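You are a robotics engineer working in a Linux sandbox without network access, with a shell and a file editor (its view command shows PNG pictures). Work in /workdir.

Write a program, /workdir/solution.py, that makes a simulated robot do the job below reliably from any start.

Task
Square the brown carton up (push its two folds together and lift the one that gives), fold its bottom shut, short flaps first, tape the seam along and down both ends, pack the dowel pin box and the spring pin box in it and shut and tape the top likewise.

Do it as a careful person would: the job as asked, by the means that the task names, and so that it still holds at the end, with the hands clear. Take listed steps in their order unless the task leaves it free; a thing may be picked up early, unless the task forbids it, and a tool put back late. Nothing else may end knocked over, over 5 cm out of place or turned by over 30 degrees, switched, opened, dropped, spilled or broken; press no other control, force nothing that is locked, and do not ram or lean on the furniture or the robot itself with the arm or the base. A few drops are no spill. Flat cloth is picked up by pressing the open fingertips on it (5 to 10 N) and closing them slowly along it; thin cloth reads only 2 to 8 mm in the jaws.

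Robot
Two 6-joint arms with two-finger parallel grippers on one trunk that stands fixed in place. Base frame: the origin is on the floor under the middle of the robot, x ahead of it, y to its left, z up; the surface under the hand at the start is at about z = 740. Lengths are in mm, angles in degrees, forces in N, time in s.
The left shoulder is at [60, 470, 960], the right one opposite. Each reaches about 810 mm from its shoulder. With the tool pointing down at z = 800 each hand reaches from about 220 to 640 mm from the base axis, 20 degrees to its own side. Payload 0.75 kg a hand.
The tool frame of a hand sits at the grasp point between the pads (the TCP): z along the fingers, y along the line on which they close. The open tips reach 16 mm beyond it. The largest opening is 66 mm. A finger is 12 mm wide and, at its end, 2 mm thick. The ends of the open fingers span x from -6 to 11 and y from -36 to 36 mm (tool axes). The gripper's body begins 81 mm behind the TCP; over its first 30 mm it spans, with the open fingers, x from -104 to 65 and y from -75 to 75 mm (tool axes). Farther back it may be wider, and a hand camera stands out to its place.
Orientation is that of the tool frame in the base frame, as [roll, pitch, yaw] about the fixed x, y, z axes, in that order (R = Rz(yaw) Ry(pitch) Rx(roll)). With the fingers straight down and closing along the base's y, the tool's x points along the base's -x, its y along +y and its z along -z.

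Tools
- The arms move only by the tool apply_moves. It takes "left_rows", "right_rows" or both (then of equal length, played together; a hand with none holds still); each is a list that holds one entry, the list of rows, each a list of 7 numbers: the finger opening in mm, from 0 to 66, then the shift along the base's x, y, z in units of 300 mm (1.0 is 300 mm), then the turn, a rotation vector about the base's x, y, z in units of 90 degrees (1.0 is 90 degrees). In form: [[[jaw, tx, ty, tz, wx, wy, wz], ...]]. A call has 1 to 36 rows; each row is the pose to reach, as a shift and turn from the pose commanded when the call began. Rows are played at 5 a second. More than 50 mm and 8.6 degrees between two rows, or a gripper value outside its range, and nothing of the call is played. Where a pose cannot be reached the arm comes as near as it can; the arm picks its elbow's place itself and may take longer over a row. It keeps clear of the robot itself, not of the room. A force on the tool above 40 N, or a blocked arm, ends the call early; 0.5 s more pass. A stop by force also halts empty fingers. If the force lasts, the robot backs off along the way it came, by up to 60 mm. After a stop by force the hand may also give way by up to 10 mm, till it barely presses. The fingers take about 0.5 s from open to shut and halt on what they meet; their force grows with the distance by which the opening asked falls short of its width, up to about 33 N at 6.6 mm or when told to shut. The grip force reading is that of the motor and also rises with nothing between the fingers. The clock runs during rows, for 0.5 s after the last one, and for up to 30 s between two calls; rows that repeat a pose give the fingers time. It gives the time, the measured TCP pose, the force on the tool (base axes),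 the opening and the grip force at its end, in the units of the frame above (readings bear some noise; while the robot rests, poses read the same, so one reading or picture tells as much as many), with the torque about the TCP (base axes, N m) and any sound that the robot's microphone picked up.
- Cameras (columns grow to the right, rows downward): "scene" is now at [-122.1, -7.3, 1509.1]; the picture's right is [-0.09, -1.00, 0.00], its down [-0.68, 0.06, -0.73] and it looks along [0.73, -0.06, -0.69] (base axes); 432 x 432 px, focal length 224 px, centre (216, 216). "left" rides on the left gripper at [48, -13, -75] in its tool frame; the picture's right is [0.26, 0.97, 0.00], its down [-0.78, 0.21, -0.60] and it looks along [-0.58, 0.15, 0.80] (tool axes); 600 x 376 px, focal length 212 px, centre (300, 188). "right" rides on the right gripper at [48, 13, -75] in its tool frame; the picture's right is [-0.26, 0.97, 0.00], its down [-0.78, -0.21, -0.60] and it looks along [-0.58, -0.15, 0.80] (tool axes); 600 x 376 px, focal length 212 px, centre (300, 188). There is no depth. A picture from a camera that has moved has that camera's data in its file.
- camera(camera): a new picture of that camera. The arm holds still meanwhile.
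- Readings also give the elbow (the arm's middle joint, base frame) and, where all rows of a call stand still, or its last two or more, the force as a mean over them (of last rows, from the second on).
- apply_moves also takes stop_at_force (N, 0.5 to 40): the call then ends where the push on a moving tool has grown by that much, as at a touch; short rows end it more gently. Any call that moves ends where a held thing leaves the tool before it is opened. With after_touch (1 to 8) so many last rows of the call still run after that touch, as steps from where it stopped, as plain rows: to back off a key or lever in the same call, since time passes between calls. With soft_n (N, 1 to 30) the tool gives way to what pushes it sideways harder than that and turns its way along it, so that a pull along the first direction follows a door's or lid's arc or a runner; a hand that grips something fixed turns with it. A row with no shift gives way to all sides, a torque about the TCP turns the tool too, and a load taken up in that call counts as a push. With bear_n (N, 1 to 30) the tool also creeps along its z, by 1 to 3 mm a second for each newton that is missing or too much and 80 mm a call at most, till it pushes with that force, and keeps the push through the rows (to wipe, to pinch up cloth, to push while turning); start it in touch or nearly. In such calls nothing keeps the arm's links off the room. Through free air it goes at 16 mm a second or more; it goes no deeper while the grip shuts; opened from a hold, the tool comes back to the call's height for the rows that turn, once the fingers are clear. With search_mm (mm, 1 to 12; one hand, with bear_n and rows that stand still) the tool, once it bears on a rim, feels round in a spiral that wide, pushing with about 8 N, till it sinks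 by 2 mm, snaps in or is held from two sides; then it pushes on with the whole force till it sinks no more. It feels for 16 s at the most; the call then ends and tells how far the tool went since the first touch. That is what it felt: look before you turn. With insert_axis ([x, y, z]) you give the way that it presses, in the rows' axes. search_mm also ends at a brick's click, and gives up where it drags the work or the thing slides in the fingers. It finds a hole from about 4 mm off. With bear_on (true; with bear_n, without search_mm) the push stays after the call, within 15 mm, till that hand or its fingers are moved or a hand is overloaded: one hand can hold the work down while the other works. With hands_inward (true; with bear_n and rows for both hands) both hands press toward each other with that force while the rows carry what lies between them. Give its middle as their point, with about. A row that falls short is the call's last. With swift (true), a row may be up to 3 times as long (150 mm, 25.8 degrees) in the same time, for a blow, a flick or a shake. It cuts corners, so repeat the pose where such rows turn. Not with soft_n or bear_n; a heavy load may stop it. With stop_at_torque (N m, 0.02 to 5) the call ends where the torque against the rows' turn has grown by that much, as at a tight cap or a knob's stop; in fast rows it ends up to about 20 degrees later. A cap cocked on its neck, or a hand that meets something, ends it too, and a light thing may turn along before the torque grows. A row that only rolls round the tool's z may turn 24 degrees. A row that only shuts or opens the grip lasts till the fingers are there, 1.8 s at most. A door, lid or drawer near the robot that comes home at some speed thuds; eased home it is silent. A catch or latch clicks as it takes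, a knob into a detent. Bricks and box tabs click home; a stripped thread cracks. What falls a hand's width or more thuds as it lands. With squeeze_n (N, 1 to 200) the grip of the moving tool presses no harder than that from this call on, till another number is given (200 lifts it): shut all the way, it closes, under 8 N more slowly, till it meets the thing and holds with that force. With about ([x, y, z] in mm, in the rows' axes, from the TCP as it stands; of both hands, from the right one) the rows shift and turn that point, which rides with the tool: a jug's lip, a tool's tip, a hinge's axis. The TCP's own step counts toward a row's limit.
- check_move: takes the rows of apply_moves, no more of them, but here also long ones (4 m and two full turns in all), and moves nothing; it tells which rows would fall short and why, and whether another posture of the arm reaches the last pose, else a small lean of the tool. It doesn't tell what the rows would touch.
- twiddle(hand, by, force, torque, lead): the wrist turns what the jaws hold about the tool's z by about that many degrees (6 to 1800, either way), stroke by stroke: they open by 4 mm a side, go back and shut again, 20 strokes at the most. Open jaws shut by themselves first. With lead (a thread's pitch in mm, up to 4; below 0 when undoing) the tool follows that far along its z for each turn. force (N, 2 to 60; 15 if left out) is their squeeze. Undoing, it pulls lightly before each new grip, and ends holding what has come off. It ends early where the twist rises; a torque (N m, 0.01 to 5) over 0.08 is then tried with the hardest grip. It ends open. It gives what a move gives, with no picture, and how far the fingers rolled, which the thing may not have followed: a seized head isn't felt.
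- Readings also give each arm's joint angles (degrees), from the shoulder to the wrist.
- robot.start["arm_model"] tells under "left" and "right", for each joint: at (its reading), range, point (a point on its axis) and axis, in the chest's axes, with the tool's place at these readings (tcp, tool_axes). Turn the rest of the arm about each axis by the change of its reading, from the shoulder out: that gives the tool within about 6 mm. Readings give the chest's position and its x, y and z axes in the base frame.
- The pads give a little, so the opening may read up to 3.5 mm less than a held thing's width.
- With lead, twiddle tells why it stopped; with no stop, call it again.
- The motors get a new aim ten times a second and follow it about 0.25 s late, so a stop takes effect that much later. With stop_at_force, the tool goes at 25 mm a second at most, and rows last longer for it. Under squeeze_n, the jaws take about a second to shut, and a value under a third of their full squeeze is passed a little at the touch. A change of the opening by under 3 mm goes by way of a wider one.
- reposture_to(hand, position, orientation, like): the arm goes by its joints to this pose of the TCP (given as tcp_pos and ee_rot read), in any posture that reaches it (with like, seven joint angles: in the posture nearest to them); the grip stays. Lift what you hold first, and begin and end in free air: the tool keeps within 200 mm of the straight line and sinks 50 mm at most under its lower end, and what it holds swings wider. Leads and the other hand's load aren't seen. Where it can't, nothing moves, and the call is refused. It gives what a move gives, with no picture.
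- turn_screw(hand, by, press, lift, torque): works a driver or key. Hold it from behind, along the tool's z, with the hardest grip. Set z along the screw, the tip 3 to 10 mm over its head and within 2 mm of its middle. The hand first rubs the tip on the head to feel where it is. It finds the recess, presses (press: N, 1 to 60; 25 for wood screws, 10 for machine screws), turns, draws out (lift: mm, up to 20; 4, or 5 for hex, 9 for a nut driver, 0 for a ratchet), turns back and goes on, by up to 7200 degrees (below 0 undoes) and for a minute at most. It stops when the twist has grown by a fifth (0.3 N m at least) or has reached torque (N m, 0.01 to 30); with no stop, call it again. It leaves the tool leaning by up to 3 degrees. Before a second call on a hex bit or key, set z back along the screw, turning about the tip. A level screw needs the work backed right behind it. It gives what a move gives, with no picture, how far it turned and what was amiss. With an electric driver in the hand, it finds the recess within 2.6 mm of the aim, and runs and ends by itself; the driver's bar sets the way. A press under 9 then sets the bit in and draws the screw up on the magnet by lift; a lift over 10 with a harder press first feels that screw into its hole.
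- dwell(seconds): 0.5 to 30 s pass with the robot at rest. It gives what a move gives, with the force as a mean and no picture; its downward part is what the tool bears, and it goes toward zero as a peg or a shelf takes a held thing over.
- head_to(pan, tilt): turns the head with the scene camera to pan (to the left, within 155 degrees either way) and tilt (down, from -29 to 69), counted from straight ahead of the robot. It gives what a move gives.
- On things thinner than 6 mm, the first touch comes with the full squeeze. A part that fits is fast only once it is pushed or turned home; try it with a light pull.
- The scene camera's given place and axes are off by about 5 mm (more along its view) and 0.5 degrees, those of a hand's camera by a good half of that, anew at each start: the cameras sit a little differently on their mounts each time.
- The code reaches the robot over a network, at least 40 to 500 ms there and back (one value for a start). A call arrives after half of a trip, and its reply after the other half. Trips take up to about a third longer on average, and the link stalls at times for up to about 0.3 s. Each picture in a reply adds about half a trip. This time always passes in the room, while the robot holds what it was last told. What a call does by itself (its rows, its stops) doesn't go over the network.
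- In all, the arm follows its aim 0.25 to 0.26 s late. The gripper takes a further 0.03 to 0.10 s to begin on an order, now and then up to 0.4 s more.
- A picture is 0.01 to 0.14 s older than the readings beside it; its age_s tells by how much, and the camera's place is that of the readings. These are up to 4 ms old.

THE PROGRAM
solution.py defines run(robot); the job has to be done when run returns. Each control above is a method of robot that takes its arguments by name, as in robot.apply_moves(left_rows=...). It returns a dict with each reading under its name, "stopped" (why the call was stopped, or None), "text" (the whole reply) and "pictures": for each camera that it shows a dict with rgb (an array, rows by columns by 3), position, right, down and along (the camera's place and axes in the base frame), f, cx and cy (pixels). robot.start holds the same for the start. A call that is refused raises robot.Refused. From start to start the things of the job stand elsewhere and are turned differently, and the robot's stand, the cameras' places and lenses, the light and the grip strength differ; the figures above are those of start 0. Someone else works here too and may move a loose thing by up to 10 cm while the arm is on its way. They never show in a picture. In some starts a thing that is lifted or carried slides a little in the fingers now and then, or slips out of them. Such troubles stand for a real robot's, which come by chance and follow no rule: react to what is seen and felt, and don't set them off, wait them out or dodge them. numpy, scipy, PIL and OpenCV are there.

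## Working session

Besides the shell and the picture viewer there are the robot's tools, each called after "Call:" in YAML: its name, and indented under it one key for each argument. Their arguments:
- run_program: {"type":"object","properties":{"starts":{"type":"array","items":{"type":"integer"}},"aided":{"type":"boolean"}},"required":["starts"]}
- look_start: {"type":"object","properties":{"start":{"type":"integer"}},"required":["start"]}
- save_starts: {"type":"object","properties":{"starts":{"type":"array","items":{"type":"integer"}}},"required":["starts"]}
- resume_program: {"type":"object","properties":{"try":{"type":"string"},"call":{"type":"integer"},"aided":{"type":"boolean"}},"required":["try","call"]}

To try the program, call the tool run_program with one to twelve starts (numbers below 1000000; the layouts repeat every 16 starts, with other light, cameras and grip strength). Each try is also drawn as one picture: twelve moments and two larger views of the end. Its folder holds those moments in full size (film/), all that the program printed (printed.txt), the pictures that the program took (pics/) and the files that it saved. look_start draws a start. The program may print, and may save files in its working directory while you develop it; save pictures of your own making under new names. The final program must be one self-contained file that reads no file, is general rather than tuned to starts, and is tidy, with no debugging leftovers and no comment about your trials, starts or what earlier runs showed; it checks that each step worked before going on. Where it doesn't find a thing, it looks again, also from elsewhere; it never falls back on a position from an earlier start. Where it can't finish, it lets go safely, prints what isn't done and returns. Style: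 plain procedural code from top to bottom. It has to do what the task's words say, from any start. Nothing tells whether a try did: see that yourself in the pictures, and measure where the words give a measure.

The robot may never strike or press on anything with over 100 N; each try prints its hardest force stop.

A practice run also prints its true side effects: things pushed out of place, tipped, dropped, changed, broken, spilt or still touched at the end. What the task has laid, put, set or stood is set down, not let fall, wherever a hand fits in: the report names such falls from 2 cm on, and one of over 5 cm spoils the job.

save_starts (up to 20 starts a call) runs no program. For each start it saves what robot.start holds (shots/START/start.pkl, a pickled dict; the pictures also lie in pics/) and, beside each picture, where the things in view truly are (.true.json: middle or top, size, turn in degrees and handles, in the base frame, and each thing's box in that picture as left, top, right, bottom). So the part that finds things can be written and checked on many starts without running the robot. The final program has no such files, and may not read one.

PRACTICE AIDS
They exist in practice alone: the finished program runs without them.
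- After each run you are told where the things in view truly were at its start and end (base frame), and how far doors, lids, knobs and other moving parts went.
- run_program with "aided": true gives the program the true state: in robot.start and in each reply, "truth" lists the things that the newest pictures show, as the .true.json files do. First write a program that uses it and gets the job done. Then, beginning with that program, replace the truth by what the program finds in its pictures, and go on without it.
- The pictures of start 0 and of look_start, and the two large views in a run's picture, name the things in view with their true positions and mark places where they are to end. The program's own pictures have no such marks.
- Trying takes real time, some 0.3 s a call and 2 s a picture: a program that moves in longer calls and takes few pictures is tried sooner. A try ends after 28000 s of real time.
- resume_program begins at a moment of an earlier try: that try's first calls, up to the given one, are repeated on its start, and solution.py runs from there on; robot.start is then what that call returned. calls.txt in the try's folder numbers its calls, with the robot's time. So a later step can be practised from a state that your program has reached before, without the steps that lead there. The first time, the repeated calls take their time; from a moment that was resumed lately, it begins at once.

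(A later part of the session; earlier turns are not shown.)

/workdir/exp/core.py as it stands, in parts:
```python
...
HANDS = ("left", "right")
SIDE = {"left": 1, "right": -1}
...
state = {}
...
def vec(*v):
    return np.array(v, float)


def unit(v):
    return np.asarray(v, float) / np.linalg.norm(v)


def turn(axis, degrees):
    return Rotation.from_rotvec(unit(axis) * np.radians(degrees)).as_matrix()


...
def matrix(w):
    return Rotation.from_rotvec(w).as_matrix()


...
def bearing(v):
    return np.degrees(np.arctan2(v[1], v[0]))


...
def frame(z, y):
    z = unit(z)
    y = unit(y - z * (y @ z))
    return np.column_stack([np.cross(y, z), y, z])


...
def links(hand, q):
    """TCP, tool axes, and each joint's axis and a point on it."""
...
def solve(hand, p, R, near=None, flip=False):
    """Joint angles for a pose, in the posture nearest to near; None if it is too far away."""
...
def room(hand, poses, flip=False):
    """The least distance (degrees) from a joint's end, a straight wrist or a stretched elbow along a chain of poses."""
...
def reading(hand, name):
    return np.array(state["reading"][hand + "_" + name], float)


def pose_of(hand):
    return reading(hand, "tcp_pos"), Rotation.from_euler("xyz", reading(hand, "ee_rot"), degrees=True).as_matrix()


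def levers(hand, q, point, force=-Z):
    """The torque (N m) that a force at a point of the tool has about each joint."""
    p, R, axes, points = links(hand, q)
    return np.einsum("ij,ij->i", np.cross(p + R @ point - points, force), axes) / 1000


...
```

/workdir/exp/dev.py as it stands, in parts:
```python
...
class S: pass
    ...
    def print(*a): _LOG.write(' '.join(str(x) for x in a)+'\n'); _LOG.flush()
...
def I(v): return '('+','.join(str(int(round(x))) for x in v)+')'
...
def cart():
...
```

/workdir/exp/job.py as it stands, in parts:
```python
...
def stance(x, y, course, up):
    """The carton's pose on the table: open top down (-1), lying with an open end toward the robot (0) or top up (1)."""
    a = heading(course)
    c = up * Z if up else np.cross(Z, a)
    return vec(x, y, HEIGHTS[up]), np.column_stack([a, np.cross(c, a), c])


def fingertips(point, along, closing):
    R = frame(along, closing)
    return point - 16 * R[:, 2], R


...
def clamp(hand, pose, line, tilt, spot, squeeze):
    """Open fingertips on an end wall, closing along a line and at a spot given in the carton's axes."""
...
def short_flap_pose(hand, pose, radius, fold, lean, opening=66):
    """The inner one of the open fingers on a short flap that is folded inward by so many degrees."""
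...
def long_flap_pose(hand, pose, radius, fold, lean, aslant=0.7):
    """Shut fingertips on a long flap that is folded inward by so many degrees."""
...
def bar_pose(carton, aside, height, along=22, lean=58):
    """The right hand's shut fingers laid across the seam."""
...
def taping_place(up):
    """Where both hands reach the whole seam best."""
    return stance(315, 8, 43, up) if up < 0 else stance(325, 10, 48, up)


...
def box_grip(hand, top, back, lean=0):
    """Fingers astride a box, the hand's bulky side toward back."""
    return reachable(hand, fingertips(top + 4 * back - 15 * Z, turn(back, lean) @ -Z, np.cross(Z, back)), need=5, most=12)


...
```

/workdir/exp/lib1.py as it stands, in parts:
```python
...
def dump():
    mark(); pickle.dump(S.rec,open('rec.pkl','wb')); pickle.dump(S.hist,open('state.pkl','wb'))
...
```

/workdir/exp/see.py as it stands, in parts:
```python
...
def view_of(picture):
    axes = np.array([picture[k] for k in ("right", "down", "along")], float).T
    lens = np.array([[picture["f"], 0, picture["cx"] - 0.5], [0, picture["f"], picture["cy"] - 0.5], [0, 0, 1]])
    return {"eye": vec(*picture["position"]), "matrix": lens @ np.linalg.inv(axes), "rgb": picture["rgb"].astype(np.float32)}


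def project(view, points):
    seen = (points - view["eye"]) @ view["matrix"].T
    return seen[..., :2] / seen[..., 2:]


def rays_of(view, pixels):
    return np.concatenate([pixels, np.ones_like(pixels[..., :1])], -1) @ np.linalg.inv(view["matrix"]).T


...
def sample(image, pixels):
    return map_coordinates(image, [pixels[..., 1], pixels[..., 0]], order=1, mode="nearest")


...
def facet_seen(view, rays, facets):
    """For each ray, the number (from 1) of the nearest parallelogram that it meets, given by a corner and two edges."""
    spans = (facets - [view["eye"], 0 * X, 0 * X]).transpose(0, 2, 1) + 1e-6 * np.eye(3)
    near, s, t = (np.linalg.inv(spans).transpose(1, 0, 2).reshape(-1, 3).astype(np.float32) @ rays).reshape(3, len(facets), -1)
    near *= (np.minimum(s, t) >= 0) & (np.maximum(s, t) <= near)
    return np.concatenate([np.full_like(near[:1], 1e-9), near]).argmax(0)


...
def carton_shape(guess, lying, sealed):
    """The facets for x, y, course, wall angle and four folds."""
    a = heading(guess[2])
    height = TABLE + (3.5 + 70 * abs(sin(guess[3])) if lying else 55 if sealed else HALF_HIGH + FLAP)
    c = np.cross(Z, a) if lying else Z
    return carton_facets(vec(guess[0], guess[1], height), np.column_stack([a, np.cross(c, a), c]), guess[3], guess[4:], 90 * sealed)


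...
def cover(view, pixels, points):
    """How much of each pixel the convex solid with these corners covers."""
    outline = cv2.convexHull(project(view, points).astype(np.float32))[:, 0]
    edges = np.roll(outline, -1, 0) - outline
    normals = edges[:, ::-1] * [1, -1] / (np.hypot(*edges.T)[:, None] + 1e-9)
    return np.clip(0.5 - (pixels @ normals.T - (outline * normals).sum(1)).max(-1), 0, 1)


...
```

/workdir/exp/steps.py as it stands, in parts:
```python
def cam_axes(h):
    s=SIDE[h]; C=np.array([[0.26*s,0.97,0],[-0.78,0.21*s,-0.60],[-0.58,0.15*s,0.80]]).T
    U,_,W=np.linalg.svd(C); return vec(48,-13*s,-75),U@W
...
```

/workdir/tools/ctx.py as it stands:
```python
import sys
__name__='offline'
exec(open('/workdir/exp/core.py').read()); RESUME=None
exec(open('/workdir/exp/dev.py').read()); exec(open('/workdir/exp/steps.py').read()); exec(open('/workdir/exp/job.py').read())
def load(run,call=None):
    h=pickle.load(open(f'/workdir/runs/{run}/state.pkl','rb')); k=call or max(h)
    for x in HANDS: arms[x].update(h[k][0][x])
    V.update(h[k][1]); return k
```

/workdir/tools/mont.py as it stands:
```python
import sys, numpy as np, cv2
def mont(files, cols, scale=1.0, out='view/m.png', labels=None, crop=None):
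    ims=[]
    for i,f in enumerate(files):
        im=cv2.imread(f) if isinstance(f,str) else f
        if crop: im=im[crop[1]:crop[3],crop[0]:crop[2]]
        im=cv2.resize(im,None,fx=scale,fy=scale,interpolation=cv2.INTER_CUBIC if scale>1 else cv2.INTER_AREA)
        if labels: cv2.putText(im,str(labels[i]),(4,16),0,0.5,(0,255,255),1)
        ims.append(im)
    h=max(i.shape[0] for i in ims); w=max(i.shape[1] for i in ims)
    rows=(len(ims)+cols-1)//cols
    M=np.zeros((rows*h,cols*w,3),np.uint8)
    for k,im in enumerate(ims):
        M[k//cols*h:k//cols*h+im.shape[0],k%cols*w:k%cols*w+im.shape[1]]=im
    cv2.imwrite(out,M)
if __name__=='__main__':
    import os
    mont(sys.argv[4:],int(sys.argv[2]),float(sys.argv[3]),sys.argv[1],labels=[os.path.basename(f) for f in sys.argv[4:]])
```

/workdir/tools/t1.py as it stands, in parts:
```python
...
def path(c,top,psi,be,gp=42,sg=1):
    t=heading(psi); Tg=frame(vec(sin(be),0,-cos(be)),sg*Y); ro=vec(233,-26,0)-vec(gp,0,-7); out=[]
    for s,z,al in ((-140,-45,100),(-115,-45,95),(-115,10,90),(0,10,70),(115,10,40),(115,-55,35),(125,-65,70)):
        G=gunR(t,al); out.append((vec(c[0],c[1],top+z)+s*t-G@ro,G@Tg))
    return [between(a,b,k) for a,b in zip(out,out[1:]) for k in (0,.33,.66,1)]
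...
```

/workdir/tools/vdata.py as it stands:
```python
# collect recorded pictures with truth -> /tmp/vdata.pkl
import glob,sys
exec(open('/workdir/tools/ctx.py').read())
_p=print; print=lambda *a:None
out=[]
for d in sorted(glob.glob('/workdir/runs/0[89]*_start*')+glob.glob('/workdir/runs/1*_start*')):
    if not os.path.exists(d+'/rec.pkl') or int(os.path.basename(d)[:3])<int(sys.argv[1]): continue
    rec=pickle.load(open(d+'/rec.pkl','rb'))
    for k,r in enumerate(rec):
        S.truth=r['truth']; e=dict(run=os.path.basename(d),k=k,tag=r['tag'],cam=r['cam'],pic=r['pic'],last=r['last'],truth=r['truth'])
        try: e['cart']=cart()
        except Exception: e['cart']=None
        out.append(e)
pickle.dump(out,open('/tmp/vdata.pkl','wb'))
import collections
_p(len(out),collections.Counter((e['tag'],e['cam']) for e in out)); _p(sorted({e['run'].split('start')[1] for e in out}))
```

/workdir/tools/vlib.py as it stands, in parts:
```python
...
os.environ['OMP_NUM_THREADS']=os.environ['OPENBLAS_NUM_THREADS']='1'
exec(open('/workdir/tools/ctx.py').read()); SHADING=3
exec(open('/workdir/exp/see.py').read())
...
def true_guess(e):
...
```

Call:
run_program:
  starts: [8,10,214,12]
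  aided: true

```text
start 8: the program ran to its end; ended at 82 s after 66 calls; force stops 0; side effects: none; picture: runs/089_start8/film.png
truly, at the start (base frame, mm): dowel pin box middle [594.0, 82.0, 757.0], turned -163.0 degrees; brown carton inside top [328.0, -14.0, 813.0], turned -80.0 degrees; spring pin box middle [585.0, -167.0, 757.0], turned -99.0 degrees; brown carton back bottom flap middle [312.0, -159.0, 751.0], turned to 0.0 degrees (shut 90.0, open 0.0); brown carton back wall middle [397.0, -144.0, 751.0], turned to 178.0 degrees (shut 90.0, open 0.0); brown carton back top flap middle [482.0, -128.0, 751.0], turned to 0.0 degrees (shut 90.0, open 0.0); brown carton front bottom flap middle [287.0, -22.0, 742.0], turned to 0.0 degrees (shut 90.0, open 0.0); brown carton left bottom flap middle [286.0, 9.0, 748.0], turned to 0.0 degrees (shut 90.0, open 0.0); brown carton left wall middle [367.0, 23.0, 748.0], turned to 2.0 degrees (shut 90.0, open 0.0); brown carton front top flap middle [457.0, 9.0, 742.0], turned to 0.0 degrees (shut 90.0, open 0.0); brown carton left top flap middle [448.0, 38.0, 748.0], turned to 0.0 degrees (shut 90.0, open 0.0)
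truly, at the end (base frame, mm): brown carton middle [372.0, -6.0, 742.0], turned -80.0 degrees; dowel pin box middle [594.0, 82.0, 757.0], turned -163.0 degrees; brown carton inside top [328.0, -14.0, 813.0], turned -80.0 degrees; spring pin box middle [585.0, -167.0, 757.0], turned -99.0 degrees; red tape gun middle [440.0, 243.0, 769.0], turned 1.0 degrees; long pillar middle [682.0, -536.0, 792.0], turned 90.0 degrees; brown carton right top flap middle [484.0, -159.0, 744.0], turned to -0.0 degrees (shut 90.0, open 0.0); brown carton back top flap middle [482.0, -128.0, 751.0], turned to 0.0 degrees (shut 90.0, open 0.0); feed roller middle [502.0, -592.0, 759.0], turned 90.0 degrees; feed roller middle [562.0, -592.0, 759.0], turned 90.0 degrees; brown carton back wall middle [397.0, -144.0, 751.0], turned to 178.0 degrees (shut 90.0, open 0.0)
truly, parts that move: brown carton back bottom flap turns from 90 (shut) to 0 (open) degrees: 0 at the start, 0 to 0 on the way, 0 at the end; brown carton back wall turns from 90 (shut) to 0 (open) degrees: 178 at the start, 178 to 178 on the way, 178 at the end; brown carton back top flap turns from 90 (shut) to 0 (open) degrees: 0 at the start, 0 to 0 on the way, 0 at the end; brown carton front bottom flap turns from 90 (shut) to 0 (open) degrees: 0 at the start, 0 to 0 on the way, 0 at the end; brown carton left bottom flap turns from 90 (shut) to 0 (open) degrees: 0 at the start, 0 to 0 on the way, 0 at the end; brown carton left wall turns from 90 (shut) to 0 (open) degrees: 2 at the start, 2 to 2 on the way, 2 at the end; brown carton front top flap turns from 90 (shut) to 0 (open) degrees: 0 at the start, 0 to 0 on the way, 0 at the end; brown carton left top flap turns from 90 (shut) to 0 (open) degrees: 0 at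 the start, 0 to 0 on the way, 0 at the end

start 10: the program ran to its end; ended at 89 s after 64 calls; force stops 0; side effects: none; picture: runs/089_start10/film.png
truly, at the start (base frame, mm): brown carton middle [385.0, 67.0, 742.0], turned -79.0 degrees; dowel pin box middle [638.0, 197.0, 757.0], turned 149.0 degrees; brown carton inside top [341.0, 59.0, 813.0], turned -79.0 degrees; spring pin box middle [631.0, 62.0, 757.0], turned -71.0 degrees; brown carton back bottom flap middle [327.0, -87.0, 751.0], turned to 0.0 degrees (shut 90.0, open 0.0); brown carton back wall middle [411.0, -70.0, 751.0], turned to 178.0 degrees (shut 90.0, open 0.0); brown carton back top flap middle [496.0, -54.0, 751.0], turned to 0.0 degrees (shut 90.0, open 0.0); brown carton front bottom flap middle [300.0, 51.0, 742.0], turned to 0.0 degrees (shut 90.0, open 0.0); brown carton left bottom flap middle [298.0, 81.0, 748.0], turned to 0.0 degrees (shut 90.0, open 0.0); red tape gun middle [430.0, 336.0, 769.0], turned 0.0 degrees; brown carton left wall middle [379.0, 97.0, 748.0], turned to 2.0 degrees (shut 90.0, open 0.0); brown carton front top flap middle [470.0, 83.0, 742.0], turned to 0.0 degrees (shut 90.0, open 0.0); brown carton left top flap middle [460.0, 112.0, 748.0], turned to 0.0 degrees (shut 90.0, open 0.0); bronze bush middle [502.0, -436.0, 757.0], turned 90.0 degrees
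truly, at the end (base frame, mm): brown carton middle [385.0, 67.0, 742.0], turned -79.0 degrees; dowel pin box middle [638.0, 197.0, 757.0], turned 149.0 degrees; brown carton inside top [341.0, 59.0, 813.0], turned -79.0 degrees; spring pin box middle [631.0, 62.0, 757.0], turned -71.0 degrees; red tape gun middle [430.0, 336.0, 769.0], turned 0.0 degrees; long pillar middle [682.0, -436.0, 792.0], turned 90.0 degrees; bronze bush middle [502.0, -436.0, 757.0], turned 90.0 degrees; thumb nut middle [622.0, -436.0, 756.0], turned 90.0 degrees; feed roller middle [562.0, -492.0, 759.0], turned 90.0 degrees; feed roller middle [502.0, -492.0, 759.0], turned 90.0 degrees; roller shaft middle [682.0, -548.0, 815.0], turned 90.0 degrees; kitting board middle [592.0, -492.0, 756.0], turned -90.0 degrees; short sleeve middle [562.0, -548.0, 763.0], turned 90.0 degrees; bronze bush middle [502.0, -548.0, 757.0], turned 90.0 degrees; toothed pulley middle [622.0, -548.0, 755.0], turned 90.0 degrees; brown carton left top flap middle [460.0, 112.0, 748.0], turned to 0.0 degrees (shut 90.0, open 0.0)
truly, parts that move: brown carton back bottom flap turns from 90 (shut) to 0 (open) degrees: 0 at the start, 0 to 0 on the way, 0 at the end; brown carton back wall turns from 90 (shut) to 0 (open) degrees: 178 at the start, 178 to 178 on the way, 178 at the end; brown carton back top flap turns from 90 (shut) to 0 (open) degrees: 0 at the start, 0 to 0 on the way, 0 at the end; brown carton front bottom flap turns from 90 (shut) to 0 (open) degrees: 0 at the start, 0 to 0 on the way, 0 at the end; brown carton left bottom flap turns from 90 (shut) to 0 (open) degrees: 0 at the start, 0 to 0 on the way, 0 at the end; brown carton left wall turns from 90 (shut) to 0 (open) degrees: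 2 at the start, 2 to 2 on the way, 2 at the end; brown carton front top flap turns from 90 (shut) to 0 (open) degrees: 0 at the start, 0 to 0 on the way, 0 at the end; brown carton left top flap turns from 90 (shut) to 0 (open) degrees: 0 at the start, 0 to 0 on the way, 0 at the end

start 214: the program ran to its end; ended at 86 s after 64 calls; force stops 0; side effects: none; picture: runs/089_start214/film.png
truly, at the start (base frame, mm): brown carton middle [347.0, -42.0, 742.0], turned -62.0 degrees; dowel pin box middle [590.0, 51.0, 757.0], turned -166.0 degrees; brown carton inside top [308.0, -63.0, 813.0], turned -62.0 degrees; spring pin box middle [637.0, -62.0, 757.0], turned -169.0 degrees; brown carton back bottom flap middle [337.0, -206.0, 751.0], turned to 0.0 degrees (shut 90.0, open 0.0); brown carton back wall middle [413.0, -165.0, 751.0], turned to 178.0 degrees (shut 90.0, open 0.0); brown carton back top flap middle [489.0, -124.0, 751.0], turned to 0.0 degrees (shut 90.0, open 0.0); red tape gun middle [415.0, 239.0, 769.0], turned 2.0 degrees; brown carton left top flap middle [405.0, 24.0, 748.0], turned to 0.0 degrees (shut 90.0, open 0.0); brown carton left wall middle [333.0, -15.0, 748.0], turned to 2.0 degrees (shut 90.0, open 0.0); brown carton front bottom flap middle [271.0, -83.0, 742.0], turned to 0.0 degrees (shut 90.0, open 0.0); brown carton left bottom flap middle [260.0, -54.0, 748.0], turned to 0.0 degrees (shut 90.0, open 0.0); brown carton front top flap middle [423.0, -1.0, 742.0], turned to 0.0 degrees (shut 90.0, open 0.0); bronze bush middle [502.0, -536.0, 757.0], turned 90.0 degrees
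truly, at the end (base frame, mm): brown carton middle [347.0, -42.0, 742.0], turned -62.0 degrees; dowel pin box middle [590.0, 51.0, 757.0], turned -166.0 degrees; brown carton inside top [308.0, -63.0, 813.0], turned -62.0 degrees; spring pin box middle [637.0, -62.0, 757.0], turned -169.0 degrees
truly, parts that move: brown carton back bottom flap turns from 90 (shut) to 0 (open) degrees: 0 at the start, 0 to 0 on the way, 0 at the end; brown carton back wall turns from 90 (shut) to 0 (open) degrees: 178 at the start, 178 to 178 on the way, 178 at the end; brown carton back top flap turns from 90 (shut) to 0 (open) degrees: 0 at the start, 0 to 0 on the way, 0 at the end; brown carton left top flap turns from 90 (shut) to 0 (open) degrees: 0 at the start, 0 to 0 on the way, 0 at the end; brown carton left wall turns from 90 (shut) to 0 (open) degrees: 2 at the start, 2 to 2 on the way, 2 at the end; brown carton front bottom flap turns from 90 (shut) to 0 (open) degrees: 0 at the start, 0 to 0 on the way, 0 at the end; brown carton left bottom flap turns from 90 (shut) to 0 (open) degrees: 0 at the start, 0 to 0 on the way, 0 at the end; brown carton front top flap turns from 90 (shut) to 0 (open) degrees: 0 at the start, 0 to 0 on the way, 0 at the end

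start 12: the program ran to its end; ended at 86 s after 64 calls; force stops 0; side effects: none; picture: runs/089_start12/film.png
truly, at the start (base frame, mm): brown carton middle [359.0, 224.0, 742.0], turned -72.0 degrees; dowel pin box middle [608.0, 69.0, 757.0], turned 130.0 degrees; brown carton inside top [316.0, 210.0, 813.0], turned -72.0 degrees; spring pin box middle [575.0, 235.0, 757.0], turned 94.0 degrees; feed unit base middle [562.0, -590.0, 803.0], turned -90.0 degrees; bronze bush middle [502.0, -732.0, 757.0], turned 90.0 degrees; bronze bush middle [502.0, -448.0, 757.0], turned 90.0 degrees; red tape gun middle [415.0, 439.0, 769.0], turned 2.0 degrees; short sleeve middle [562.0, -732.0, 763.0], turned 90.0 degrees; feed roller middle [502.0, -392.0, 759.0], turned 90.0 degrees; feed roller middle [562.0, -788.0, 759.0], turned 90.0 degrees; feed roller middle [562.0, -392.0, 759.0], turned 90.0 degrees; toothed pulley middle [622.0, -732.0, 755.0], turned 90.0 degrees; bronze bush middle [502.0, -844.0, 757.0], turned 90.0 degrees; bronze bush middle [502.0, -336.0, 757.0], turned 90.0 degrees; roller shaft middle [682.0, -732.0, 815.0], turned 90.0 degrees
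truly, at the end (base frame, mm): dowel pin box middle [608.0, 69.0, 757.0], turned 130.0 degrees; brown carton inside top [316.0, 210.0, 813.0], turned -72.0 degrees; spring pin box middle [575.0, 235.0, 757.0], turned 94.0 degrees; brown carton left wall middle [349.0, 253.0, 748.0], turned to 2.0 degrees (shut 90.0, open 0.0); brown carton left bottom flap middle [271.0, 227.0, 748.0], turned to 0.0 degrees (shut 90.0, open 0.0); brown carton left top flap middle [428.0, 278.0, 748.0], turned to 0.0 degrees (shut 90.0, open 0.0); brown carton front bottom flap middle [277.0, 197.0, 742.0], turned to 0.0 degrees (shut 90.0, open 0.0); brown carton front top flap middle [441.0, 251.0, 742.0], turned to 0.0 degrees (shut 90.0, open 0.0); brown carton back wall middle [402.0, 91.0, 751.0], turned to 178.0 degrees (shut 90.0, open 0.0); brown carton back bottom flap middle [320.0, 64.0, 751.0], turned to 0.0 degrees (shut 90.0, open 0.0); brown carton back top flap middle [484.0, 118.0, 751.0], turned to 0.0 degrees (shut 90.0, open 0.0); red tape gun middle [415.0, 439.0, 769.0], turned 2.0 degrees
truly, parts that move: brown carton left top flap turns from 90 (shut) to 0 (open) degrees: 0 at the start, 0 to 0 on the way, 0 at the end; brown carton left wall turns from 90 (shut) to 0 (open) degrees: 2 at the start, 2 to 2 on the way, 2 at the end; brown carton front top flap turns from 90 (shut) to 0 (open) degrees: 0 at the start, 0 to 0 on the way, 0 at the end; brown carton left bottom flap turns from 90 (shut) to 0 (open) degrees: 0 at the start, 0 to 0 on the way, 0 at the end; brown carton front bottom flap turns from 90 (shut) to 0 (open) degrees: 0 at the start, 0 to 0 on the way, 0 at the end; brown carton back top flap turns from 90 (shut) to 0 (open) degrees: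 0 at the start, 0 to 0 on the way, 0 at the end; brown carton back wall turns from 90 (shut) to 0 (open) degrees: 178 at the start, 178 to 178 on the way, 178 at the end; brown carton back bottom flap turns from 90 (shut) to 0 (open) degrees: 0 at the start, 0 to 0 on the way, 0 at the end
```

```bash
cd /workdir; python tools/vdata.py 81 >/dev/null; cat runs/089_start8/log.txt | head -30; python tools/mont.py view/m.png 5 0.6 runs/089_start8/*hand*.png
```

```text
     @start C(384,-75,747) a(-18,98,0) c(98,18,0) th2 
left (18,12,84,-3,82,-133)
left (20,22,74,0,90,-123)
left (34,14,84,-14,92,-109)
left (43,9,88,4,67,-106)
left (3,11,100,25,91,-85)
left (37,5,112,25,65,-73)
left (62,-15,125,-49,46,-70)
left (58,2,111,149,-50,88)
left (56,22,82,163,-82,144)
right (14,5,95,0,84,-120)
right (34,-3,108,-4,79,-76)
right (29,-26,137,-20,44,-72)
right (33,1,97,6,85,-5)
right (24,0,106,52,72,12)
right (11,24,93,65,65,70)
right (24,-4,116,61,51,76)
right (18,13,97,-132,-54,-63)
right (29,6,104,165,-55,136)
```

View /workdir/view/m.png

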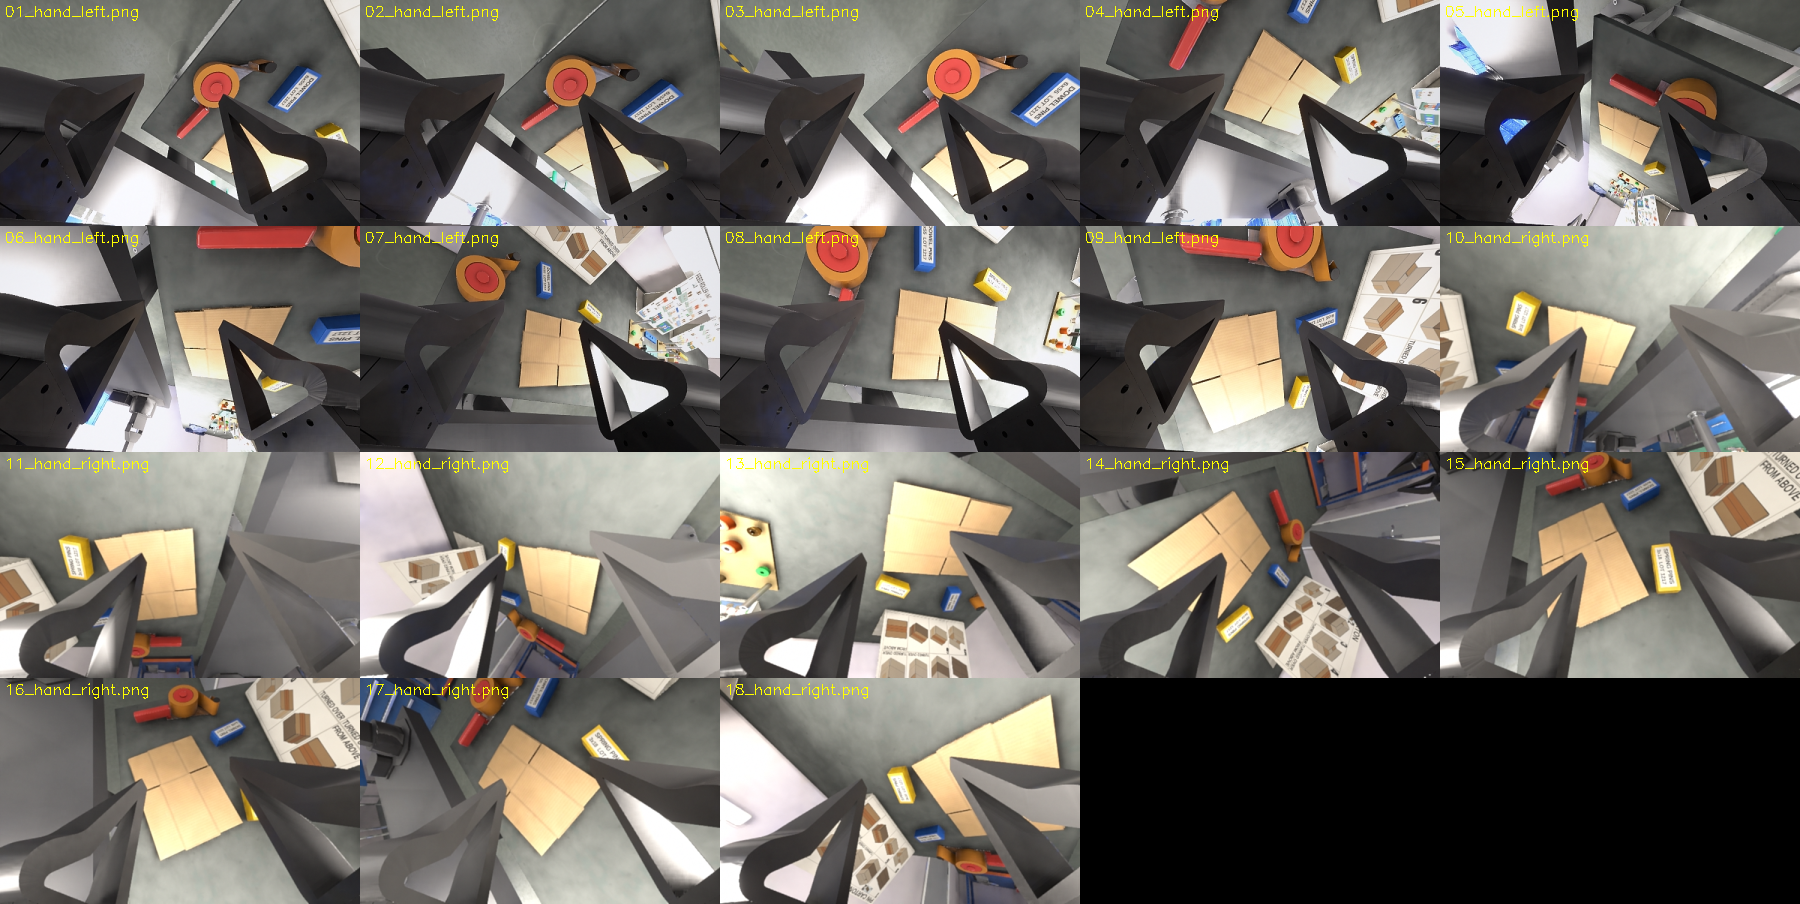

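```bash
cd /workdir; cat > tools/v6.py <<'E'
exec(open('/workdir/tools/vlib.py').read())
def moved(v,tcp,w):
    R=matrix(np.radians(w[3:])); return dict(v,eye=tcp+w[:3]+R@(v['eye']-tcp),matrix=v['matrix']@R.T)
def outline(v,F):
    P=[];T=[]
    for o,a,b in F:
        for s,e in((o,a),(o,b),(o+a,b),(o+b,a)):
            n=int(np.linalg.norm(e)/6); P+=[s+e*(i+.5)/n for i in range(n)]; T+=[unit(e)]*n
    P=np.array(P);T=np.array(T); p=project(v,P); t=project(v,P+T)-p; N=t[:,::-1]*[1,-1]/np.hypot(*t.T)[:,None]
    a,b=(facet_seen(v,rays_of(v,p+s*.4*N).T.astype(np.float32),F)>0 for s in(1,-1)); k=a!=b
    return P[k],(N*np.where(b,1,-1)[:,None])[k]
def hidden(h,e,v):
    p,R=pose_of(h); px=np.stack(np.meshgrid(np.arange(600.),np.arange(376.)),-1); m=0
    for s in(1,-1): m=np.maximum(m,cover(v,px,p+np.array([[2+x*(9+.32*d),s*(30+y*(7+.5*d)),18-d] for x in(-1,1) for y in(0,1) for d in(0,55)])@R.T))
    m[300:]=1; return m
def match(v,F,ch,mask,rng,lum=None):
    P,N=outline(v,F); p=project(v,P); s=np.arange(-rng,rng+.01,.25); Q=p[:,None]+s[:,None]*N[:,None]
    g=sample(ch,Q-1.5*N[:,None])-sample(ch,Q+1.5*N[:,None]); g=g*(sample(mask,Q)<.5)
    if lum is not None: g=np.maximum(g,0)*(np.abs(sample(lum,Q-.5*N[:,None])-sample(lum,Q+.5*N[:,None]))+.02)*8
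    j=g.argmax(1); k=(g.max(1)>.12)&(p>3).all(1)&(p<[596,372]).all(1)&(sample(mask,p)<.5)
    return P[k],N[k],(p+s[j][:,None]*N)[k]
out=[];ims=[]
for e in D:
    if e['tag']!='hand': continue
    h=e['cam']; state['reading']=e['last']; v=view_of(e['pic']); tcp,R=pose_of(h); S.truth=e['truth']; e['cart']=cart()
    t=e['truth']['back wall']; u=-vec(*t['axis']); a=np.cross(Z,u); g=np.r_[(vec(*t['centre'])+70*a)[:2],bearing(a),2,0,0,0,0]
    F=carton_shape(g,1,0); L=np.log(cv2.GaussianBlur(v['rgb'],(0,0),.7)+6); ch=np.clip(L[...,0]-L[...,2],-.1,.6); mask=hidden(h,e,v); w=np.zeros(6)
    for rng in(26,16,10,6,4,3,2):
        P,N,q=match(moved(v,tcp,w),F,ch,mask,rng,L[...,1] if rng<5 else None)
        r=least_squares(lambda w:np.r_[((project(moved(v,tcp,w),P)-q)*N).sum(1),w[:3]/(40 if rng<8 else 4),w[3:]/8],w,loss='soft_l1',f_scale=rng/6); w=r.x
    qq=solve(h,tcp,R,reading(h,'joint angles')[[0,1,3,4,5,6]]); res=np.median(np.abs(r.fun))
    out.append(dict(run=e['run'],h=h,q=qq,tcp=tcp,R=R,w=w,P=P,N=N,px=q,v={k:v[k] for k in('eye','matrix')},res=res))
    if e['run'].endswith(sys.argv[1]): print(h[0],I(qq),I(w[:3]),w[3:],len(P),round(res,2))
pickle.dump(out,open('/tmp/v6.pkl','wb'))
E
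python tools/v6.py start8; cat > tools/v7.py <<'E'
exec(open('/workdir/tools/vlib.py').read())
O=pickle.load(open('/tmp/v6.pkl','rb'))
def model(o,x):
    p,R=links(o['h'],o['q']+x[:6])[:2]; Rm=matrix(np.radians(x[9:12])); c=cam_axes(o['h'])[0]
    eye=p+R@(o['R'].T@(o['v']['eye']-o['tcp'])+x[6:9]); return dict(eye=eye,matrix=o['v']['matrix']@(R@Rm@o['R'].T).T),p,R
for run in sorted({o['run'] for o in O}):
  for h in HANDS:
    E=[o for o in O if o['run']==run and o['h']==h and o['res']<.5 and len(o['P'])>70]
    f=lambda x:np.concatenate([((project(model(o,x)[0],o['P'])-o['px'])*o['N']).sum(1) for o in E]+[x[6:9]/1,x[9:]/.1])
    r=least_squares(f,np.zeros(12),loss='soft_l1'); x=r.x; q=solve(h,vec(350,SIDE[h]*150,900),frame(-Z,Y))
    print(run,h[0],len(E),'dq',x[:6],'mount',x[6:],'res',np.array([np.median(np.abs(((project(model(o,x)[0],o['P'])-o['px'])*o['N']).sum(1))) for o in E]),'tcp',I(links(h,q+x[:6])[0]-links(h,q)[0]))
E
python tools/v7.py
```

```text
Traceback (most recent call last):
  File "/workdir/tools/v6.py", line 26, in <module>
    t=e['truth']['back wall']; u=-vec(*t['axis']); a=np.cross(Z,u); g=np.r_[(vec(*t['centre'])+70*a)[:2],bearing(a),2,0,0,0,0]
      ~~~~~~~~~~^^^^^^^^^^^^^
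KeyError: 'back wall'
Traceback (most recent call last):
  File "/workdir/tools/v7.py", line 2, in <module>
    O=pickle.load(open('/tmp/v6.pkl','rb'))
                  ~~~~^^^^^^^^^^^^^^^^^^^^
FileNotFoundError: [Errno 2] No such file or directory: '/tmp/v6.pkl'
```

```bash
cd /workdir; python - <<'E'
s=open('tools/v6.py').read()
s=s.replace("t=e['truth']['back wall']; u=-vec(*t['axis']); a=np.cross(Z,u); g=np.r_[(vec(*t['centre'])+70*a)[:2],bearing(a),2,0,0,0,0]","g=np.r_[np.nan_to_num(true_guess([x for x in D if x['run']==e['run']][0])[0])[:3],2,0,0,0,0]")
open('tools/v6.py','w').write(s)
E
python tools/v6.py start8; python tools/v7.py
```

```text
l (18,12,84,-3,82,-133) (-2,5,-5) [ 5.5 -0.3 -3.9] 24 0.21
l (20,22,74,0,90,-122) (1,17,6) [ 4.7 -1.5 -3.6] 45 0.16
l (34,14,84,-14,92,-109) (-8,15,20) [ 4.9 -4.1 -2.6] 32 0.07
l (43,9,88,5,67,-106) (30,7,-16) [ 4.5  1.2 -5.5] 129 0.28
l (4,11,100,25,91,-85) (-5,6,-8) [ 3.8 -0.9 -6. ] 155 0.24
l (37,5,112,26,65,-73) (5,9,-7) [ 3.7 -2.3 -6.9] 116 0.24
l (62,-15,125,-49,46,-70) (11,-3,7) [ 5.  -3.5 -4.7] 124 0.27
l (58,2,110,149,-51,88) (18,-9,6) [ 4.6 -2.  -6.3] 107 0.25
l (56,22,82,163,-82,144) (-1,-29,43) [ 9.5 -1.9 -3.3] 109 0.27
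r (14,5,95,0,83,-120) (8,2,-15) [ 2.   1.5 -2.1] 135 0.24
r (34,-3,108,-4,79,-76) (5,-5,-16) [ 2.6  0.7 -1.6] 129 0.26
r (29,-27,137,-20,44,-71) (14,-2,-14) [ 2.6  1.2 -1. ] 165 0.24
r (33,1,97,6,85,-5) (11,-5,-9) [ 1.6  2.6 -1.4] 144 0.27
r (24,0,106,52,72,12) (-2,7,-10) [ 1.4  0.8 -1.4] 153 0.22
r (10,24,93,65,65,69) (-1,-6,-11) [ 3.9  0.7 -2. ] 140 0.27
r (24,-5,116,61,50,77) (5,-7,-7) [ 3.2  1.9 -1.3] 168 0.35
r (17,13,96,-132,-54,-63) (-6,-1,-2) [ 2.7  0.1 -1.4] 156 0.24
r (30,4,105,165,-56,137) (15,-5,-10) [ 0.9  3.5 -2. ] 102 0.27
089_start10 l 5 dq [ 0.3  1.  -0.4 -2.5  1.9 -0.1] mount [ 0.6 -0.6 -0.7 -0.   0.4  0. ] res [0.6 0.3 0.5 0.5 0.5] tcp (1,8,-5)
089_start10 r 9 dq [-1.2  0.6 -0.5  1.6  1.8 -7.7] mount [-2.1 -1.3 -1.9  0.   0.1  0. ] res [0.6 0.6 0.7 0.6 0.7 0.6 0.7 0.6 0.5] tcp (0,-6,-2)
089_start12 l 1 dq [-2.3  3.  -2.4  2.5  2.3 -1.1] mount [-0. -0. -0.  0.  0. -0.] res [0.3] tcp (8,5,-11)
089_start12 r 1 dq [-47.6  66.6 -50.   -0.6  44.4 -38.3] mount [ 0.  0. -0. -0. -0. -0.] res [0.3] tcp (66,-320,-273)
089_start214 l 5 dq [ 1.3  0.7 -0.5 -1.2 -1.3  0.4] mount [-0.8 -3.2 -2.3 -0.7  0.4  0. ] res [0.2 0.5 0.6 0.4 0.3] tcp (0,-9,-3)
089_start214 r 8 dq [ 1.7  1.1 -0.9 -3.7  0.4  0.3] mount [-0.4 -0.1 -0.2 -0.1  0.3  0. ] res [0.8 0.6 0.3 0.5 0.9 0.9 0.8 0.4] tcp (1,3,-3)
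089_start8 l 6 dq [ 1.1  1.5 -1.  -5.5  0.8 -3.2] mount [-0.6  0.5 -3.5  0.3 -0.2 -0. ] res [0.3 0.6 0.3 0.4 0.5 0.5] tcp (8,5,-6)
089_start8 r 9 dq [-0.9  0.5  0.1  1.7 -0.2  0.6] mount [ 1.3 -4.9  5.3  0.1  0.1  0. ] res [0.4 0.7 0.7 0.8 0.8 0.9 0.8 0.7 0.8] tcp (1,-1,-4)
```

```bash
cd /workdir; cat > tools/v8.py <<'E'
exec(open('/workdir/tools/vlib.py').read())
DQ={('10','left'):[.3,1,-.4,-2.5,1.9,-.1],('10','right'):[-1.2,.6,-.5,1.6,1.8,-7.7],('214','left'):[1.3,.7,-.5,-1.2,-1.3,.4],('214','right'):[1.7,1.1,-.9,-3.7,.4,.3],('8','left'):[1.1,1.5,-1,-5.5,.8,-3.2],('8','right'):[-.9,.5,.1,1.7,-.2,.6]}
for (s,h),dq in DQ.items():
    E=[e for e in D if e['run']=='088_start'+s]; v=view_of(E[0]['pic']); g=true_guess(E[0])[0]; A=frame(vec(*g[:2],750)-v['eye'],Y); o=''
    for e in E[1:]:
        state['reading']=e['last']; P,R=pose_of(h); q=solve(h,P,R,reading(h,'joint angles')[[0,1,3,4,5,6]]); p2,R2=links(h,q+dq)[:2]
        o+=f" {I(A.T@(p2+16*R2[:,2]-P-16*R[:,2])):12}"
    print(s,h[0],o,I(q))
E
python tools/v8.py
```

```text
10 l  (13,-2,-1)   (13,2,2)     (6,7,6)      (13,2,3)     (13,0,1)     (43,19,116,72,33,-17)
10 r  (-9,-1,1)    (-3,-1,2)    (0,-4,3)     (-4,-3,2)    (-5,-1,1)    (42,19,116,72,33,-17)
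214 l  (10,-5,3)    (6,-6,2)     (4,-8,1)     (6,-7,3)     (7,-5,3)     (47,22,110,70,31,-11)
214 r  (18,6,-2)    (14,5,0)     (5,2,3)      (15,6,2)     (15,5,0)     (38,15,122,74,36,-23)
8 l  (21,-2,4)    (15,2,7)     (3,4,10)     (17,2,9)     (17,1,6)     (47,23,109,69,31,-10)
8 r  (-6,-3,7)    (-4,-2,6)    (0,0,4)      (-4,-3,6)    (-4,-2,6)    (38,15,122,73,36,-22)
```

```bash
cd /workdir; cat > tools/v7b.py <<'E'
exec(open('/workdir/tools/vlib.py').read())
O=[o for o in pickle.load(open('/tmp/v6.pkl','rb')) if o['res']<.5 and len(o['P'])>70 and not o['run'].endswith('12')]
G=sorted({(o['run'],o['h']) for o in O})
for o in O: o['own']=levers(o['h'],o['q'],-100*Z); o['g']=G.index((o['run'],o['h'])); o['P']=o['P'][::3]; o['N']=o['N'][::3]; o['px']=o['px'][::3]
def res(o,x,K):
    p,R=links(o['h'],o['q']+x[:6]+K*o['own'])[:2]; Rm=matrix(np.radians(x[9:12]))
    eye=p+R@(o['R'].T@(o['v']['eye']-o['tcp'])+x[6:9]); return ((project(dict(eye=eye,matrix=o['v']['matrix']@(R@Rm@o['R'].T).T),o['P'])-o['px'])*o['N']).sum(1)
for use in(0,1):
    def f(z):
        X_=z[7:].reshape(-1,12); return np.concatenate([res(o,X_[o['g']],z[:6]*use)+z[6] for o in O]+[(X_[:,6:9]/1.5).ravel(),(X_[:,9:]/.15).ravel(),(X_[:,:6]/[1,.5,.5,2,1.5,3]).ravel(),z[:6]/20])
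    r=least_squares(f,np.zeros(7+12*len(G)),loss='soft_l1'); print('cost',round(r.cost),'K',r.x[:7]); 
    for g,x in zip(G,r.x[7:].reshape(-1,12)): print(g,x)
print(np.array([o['own'] for o in O]).mean(0)*100,np.array([o['own'] for o in O]).std(0)*100)
E
time python tools/v7b.py
```

```text
cost 677 K [0.  0.  0.  0.  0.  0.  0.3]
('089_start10', 'left') [ 0.3  0.6 -0.2 -2.8  1.9 -0.   0.8 -0.6 -0.   0.   0.1  0. ]
('089_start10', 'right') [-1.2  0.2 -0.2  1.6  1.8 -7.7 -1.3 -0.7 -1.6  0.1  0.  -0. ]
('089_start214', 'left') [ 1.2  0.3 -0.1 -1.3 -1.3  0.5  0.  -1.6 -2.7 -0.6  0.2  0. ]
('089_start214', 'right') [ 1.6  0.8 -0.8 -3.7  0.4  0.2  0.5 -0.5 -0.2 -0.1  0.2  0. ]
('089_start8', 'left') [ 1.1  1.1 -0.7 -5.5  0.8 -3.1  0.  -0.6 -3.6  0.1 -0.2  0. ]
('089_start8', 'right') [-0.9  0.2  0.2  1.7 -0.2  0.6  2.  -4.3  5.3  0.1  0.1  0. ]
cost 663 K [ 0.  -0.   2.7 -2.2 -4.4 -0.   0.3]
('089_start10', 'left') [ 0.4  0.5 -0.8 -2.8  1.9  0.1  0.5 -0.1  0.5 -0.   0.1 -0. ]
('089_start10', 'right') [-1.2  0.4 -1.1  1.5  1.8 -7.7 -1.2 -0.6 -1.8  0.1 -0.  -0. ]
('089_start214', 'left') [ 1.3  0.1 -0.7 -1.5 -1.3  0.7 -0.3 -0.9 -1.5 -0.6  0.1  0. ]
('089_start214', 'right') [ 1.6  1.1 -1.8 -3.8  0.5  0.1  1.  -1.1 -0.8 -0.2  0.2  0. ]
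('089_start8', 'left') [ 1.2  1.3 -1.6 -5.5  0.8 -2.9 -0.1 -1.  -4.2  0.1 -0.1  0. ]
('089_start8', 'right') [-1.   0.4 -0.7  1.7 -0.2  0.6  1.9 -4.4  4.6  0.1  0.1  0. ]
[ 0.  37.  30.2 -1.6 -0.9  0. ] [0.  6.2 2.8 4.  2.3 0. ]
real	0m22.646s
user	0m17.567s
sys	0m3.779s
```

```bash
cd /workdir; cat > tools/v9.py <<'E'
exec(open('/workdir/tools/ctx.py').read())
eye=vec(-128,10,1500); c=stance(335,-40,90,-1); u=stance(335,-30,90,1); tp=taping_place(-1)
def J(h,q,pt):
    p,R,ax,P=links(h,q); return np.radians(np.cross(ax,p+R@pt-P)).T
def work(h):
    W=[(short_flap_pose(h,c,40,45,25),0),(short_flap_pose(h,u,46,128,8),0),(long_flap_pose(h,c,46,0,22),0),(long_flap_pose(h,u,60,-62,38),0),(clamp(h,c,Y,62,-25*Z,0),0),(clamp(h,tp,Y,62,-25*Z,0),0),
       (box_grip(h,vec(335,-30,790),-X),0),(box_grip(h,vec(540,SIDE[h]*150,774),-X),0),(clamp(h,c,np.cross(X,unit(vec(0,1,-1))),38,0*Z,0),1)]
    if h=='right': W+=[(bar_pose(tp,16,0),0)]
    return [solve(h,*w,flip=f) for w,f in W if solve(h,*w,flip=f) is not None]
def cand(h):
    for lean_in,back,roll,flip in product((0,30,60,75),(-20,0,25,45),(0,90,180,270),(0,1)):
        d=turn(Y,back)@turn(X,-SIDE[h]*lean_in)@-Z; los=unit(vec(300,-100,840)-eye)
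        if d@los>.6: continue
        cl=turn(d,roll)@np.cross(d,los)*SIDE[h]
        if roll%180: continue
        P=fingertips(vec(300,-100,840),d,cl)
        if room(h,[P],flip)>8: yield (lean_in,back,roll,flip),solve(h,*P,flip=flip)
def rows(h,q):
    out=[]
    for s in(1,-1):
        A=frame(links(h,q)[0]-eye,Y)[:,:2].T; r=np.zeros((2,14)); k=HANDS.index(h)*6; r[:,k:k+6]=A@J(h,q,vec(0,33*s,16)); r[:,12:]=np.eye(2); out.append(r/1.8)
    return np.vstack(out)
H0=np.diag(1/np.r_[np.tile([1.3,.7,.7,3.2,1.8,4],2),7,7]**2)
for k,h in enumerate(HANDS):
    r=np.zeros((3,14)); r[:,6*k:6*k+6]=J(h,solve(h,vec(350,SIDE[h]*150,900),frame(-Z,Y)),0*Z)/4.5; H0+=r.T@r
WJ=[]
for k,h in enumerate(HANDS):
    for q in work(h):
        r=np.zeros((3,14)); r[:,6*k:6*k+6]=J(h,q,16*Z); r[:,12:]=frame(links(h,q)[0]-eye,Y)[:,:2]; WJ.append(r)
def err(H): C=np.linalg.inv(H); return np.sqrt([np.diag(r@C@r.T) for r in WJ])
C={h:dict(cand(h)) for h in HANDS}; keys=[k for k in C['left'] if k in C['right']]; print(keys)
H=H0; print(np.sqrt((err(H)**2).mean(0)))
for n in range(4):
    add=lambda k:H+sum(rows(h,C[h][k]).T@rows(h,C[h][k]) for h in HANDS)
    k=min(keys,key=lambda k:(err(add(k))**2).sum()); H=add(k); print(k,I(C['left'][k]),I(C['right'][k]),np.sqrt((err(H)**2).mean(0)),err(H).max(0),np.sqrt(np.diag(np.linalg.inv(H))))
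E
python tools/v9.py
```

```text
[(60, 25, 0, 0), (60, 25, 180, 1), (60, 45, 0, 0), (60, 45, 180, 1), (75, -20, 0, 1), (75, -20, 180, 0), (75, 0, 0, 1), (75, 0, 180, 0)]
[8.5 8.1 7. ]
(75, -20, 0, 1) (59,43,101,-37,-45,-13) (36,31,136,-52,-68,157) [4.9 3.1 3.7] [5.7 4.2 4.8] [0.3 0.5 0.5 1.  1.2 3.4 0.4 0.5 0.5 1.  1.2 4.  4.3 2.2]
(60, 45, 180, 1) (50,49,81,-89,-56,-160) (30,34,117,-94,-68,6) [3.4 2.2 3.3] [4.  3.3 4.3] [0.3 0.5 0.5 0.7 0.6 3.3 0.4 0.5 0.5 0.7 0.8 3.9 3.6 2. ]
(75, -20, 180, 0) (59,43,101,143,45,-13) (36,31,136,128,68,157) [3.1 2.  3.2] [3.8 3.  4.1] [0.3 0.5 0.4 0.7 0.5 3.  0.4 0.5 0.4 0.6 0.5 3.9 3.4 2. ]
(60, 45, 0, 0) (50,49,81,91,56,-160) (30,34,117,86,68,6) [2.9 1.8 3.1] [3.5 2.8 4. ] [0.3 0.5 0.4 0.6 0.4 2.9 0.4 0.5 0.4 0.6 0.5 3.9 3.3 1.9]
```

```bash
cd /workdir; python - <<'E'
s=open('tools/v9.py').read()
a=s.index('def cand(h)'); b=s.index('def rows(')
s=s[:a]+'''def cand(h):
    for lean_in,back,roll,flip in product((20,35,50,65,80),(-40,-20,0,20,40),(0,1),(0,)):
        d=turn(Y,back)@turn(X,-SIDE[h]*lean_in)@-Z; los=unit(vec(300,-100,840)-eye)
        if d@los>.7: continue
        cl=unit(np.cross(d,los))*(1-2*roll)
        P=fingertips(vec(300,-100+SIDE[h]*65,850),d,cl)
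        if room(h,[P],flip)>10: yield (lean_in,back,roll,flip),solve(h,*P,flip=flip)
'''+s[b:]
open('tools/v9.py','w').write(s)
E
python tools/v9.py
```

```text
[(20, 20, 0, 0), (20, 20, 1, 0), (35, 20, 0, 0), (35, 20, 1, 0), (35, 40, 0, 0), (35, 40, 1, 0), (50, 0, 1, 0), (50, 20, 1, 0), (50, 40, 1, 0), (65, -40, 0, 0), (65, -40, 1, 0), (65, -20, 1, 0), (65, 0, 1, 0), (65, 20, 1, 0), (65, 40, 1, 0), (80, -40, 0, 0), (80, -40, 1, 0), (80, -20, 1, 0), (80, 0, 1, 0), (80, 20, 1, 0), (80, 40, 1, 0)]
[8.5 8.1 7. ]
(20, 20, 1, 0) (54,43,67,30,68,52) (37,18,110,33,60,44) [4.1 2.7 4. ] [8.5 5.2 5.7] [0.6 0.5 0.6 1.7 1.1 3.1 0.7 0.5 0.6 1.5 1.2 3.4 3.3 2.5]
(65, -40, 1, 0) (60,32,118,161,43,-25) (31,22,150,135,65,-29) [2.4 1.6 3.1] [3.2 2.9 3.8] [0.3 0.5 0.4 0.4 0.3 2.5 0.4 0.5 0.4 0.4 0.4 3.  2.9 2. ]
(20, 20, 1, 0) (54,43,67,30,68,52) (37,18,110,33,60,44) [2.3 1.4 3. ] [3.1 2.7 3.7] [0.3 0.5 0.4 0.3 0.3 2.1 0.4 0.5 0.4 0.4 0.3 2.6 2.8 2. ]
(80, 40, 1, 0) (48,43,108,124,64,-10) (19,35,134,101,80,-20) [2.2 1.4 3. ] [3.  2.6 3.7] [0.3 0.5 0.4 0.3 0.3 2.1 0.4 0.5 0.4 0.3 0.3 2.5 2.7 1.8]
```

```bash
cd /workdir
python - <<'E'
import sys,cv2,glob; sys.path.insert(0,'tools')
from mont import mont
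F=['runs/089_start8/03_hand_left.png','runs/089_start8/09_hand_left.png','runs/086_start12/08_gun_left.png','runs/086_start12/16_pre_left.png','runs/086_start12/17_enter_left.png',glob.glob('runs/086_start15/*pre_right.png')[0],'runs/086_start12/31_end_left.png','runs/086_start12/32_end_right.png',glob.glob('runs/086_start15/*end_left.png')[0]]
mont(F,3,1,'view/m.png')
E
```

```text
(no output)
```

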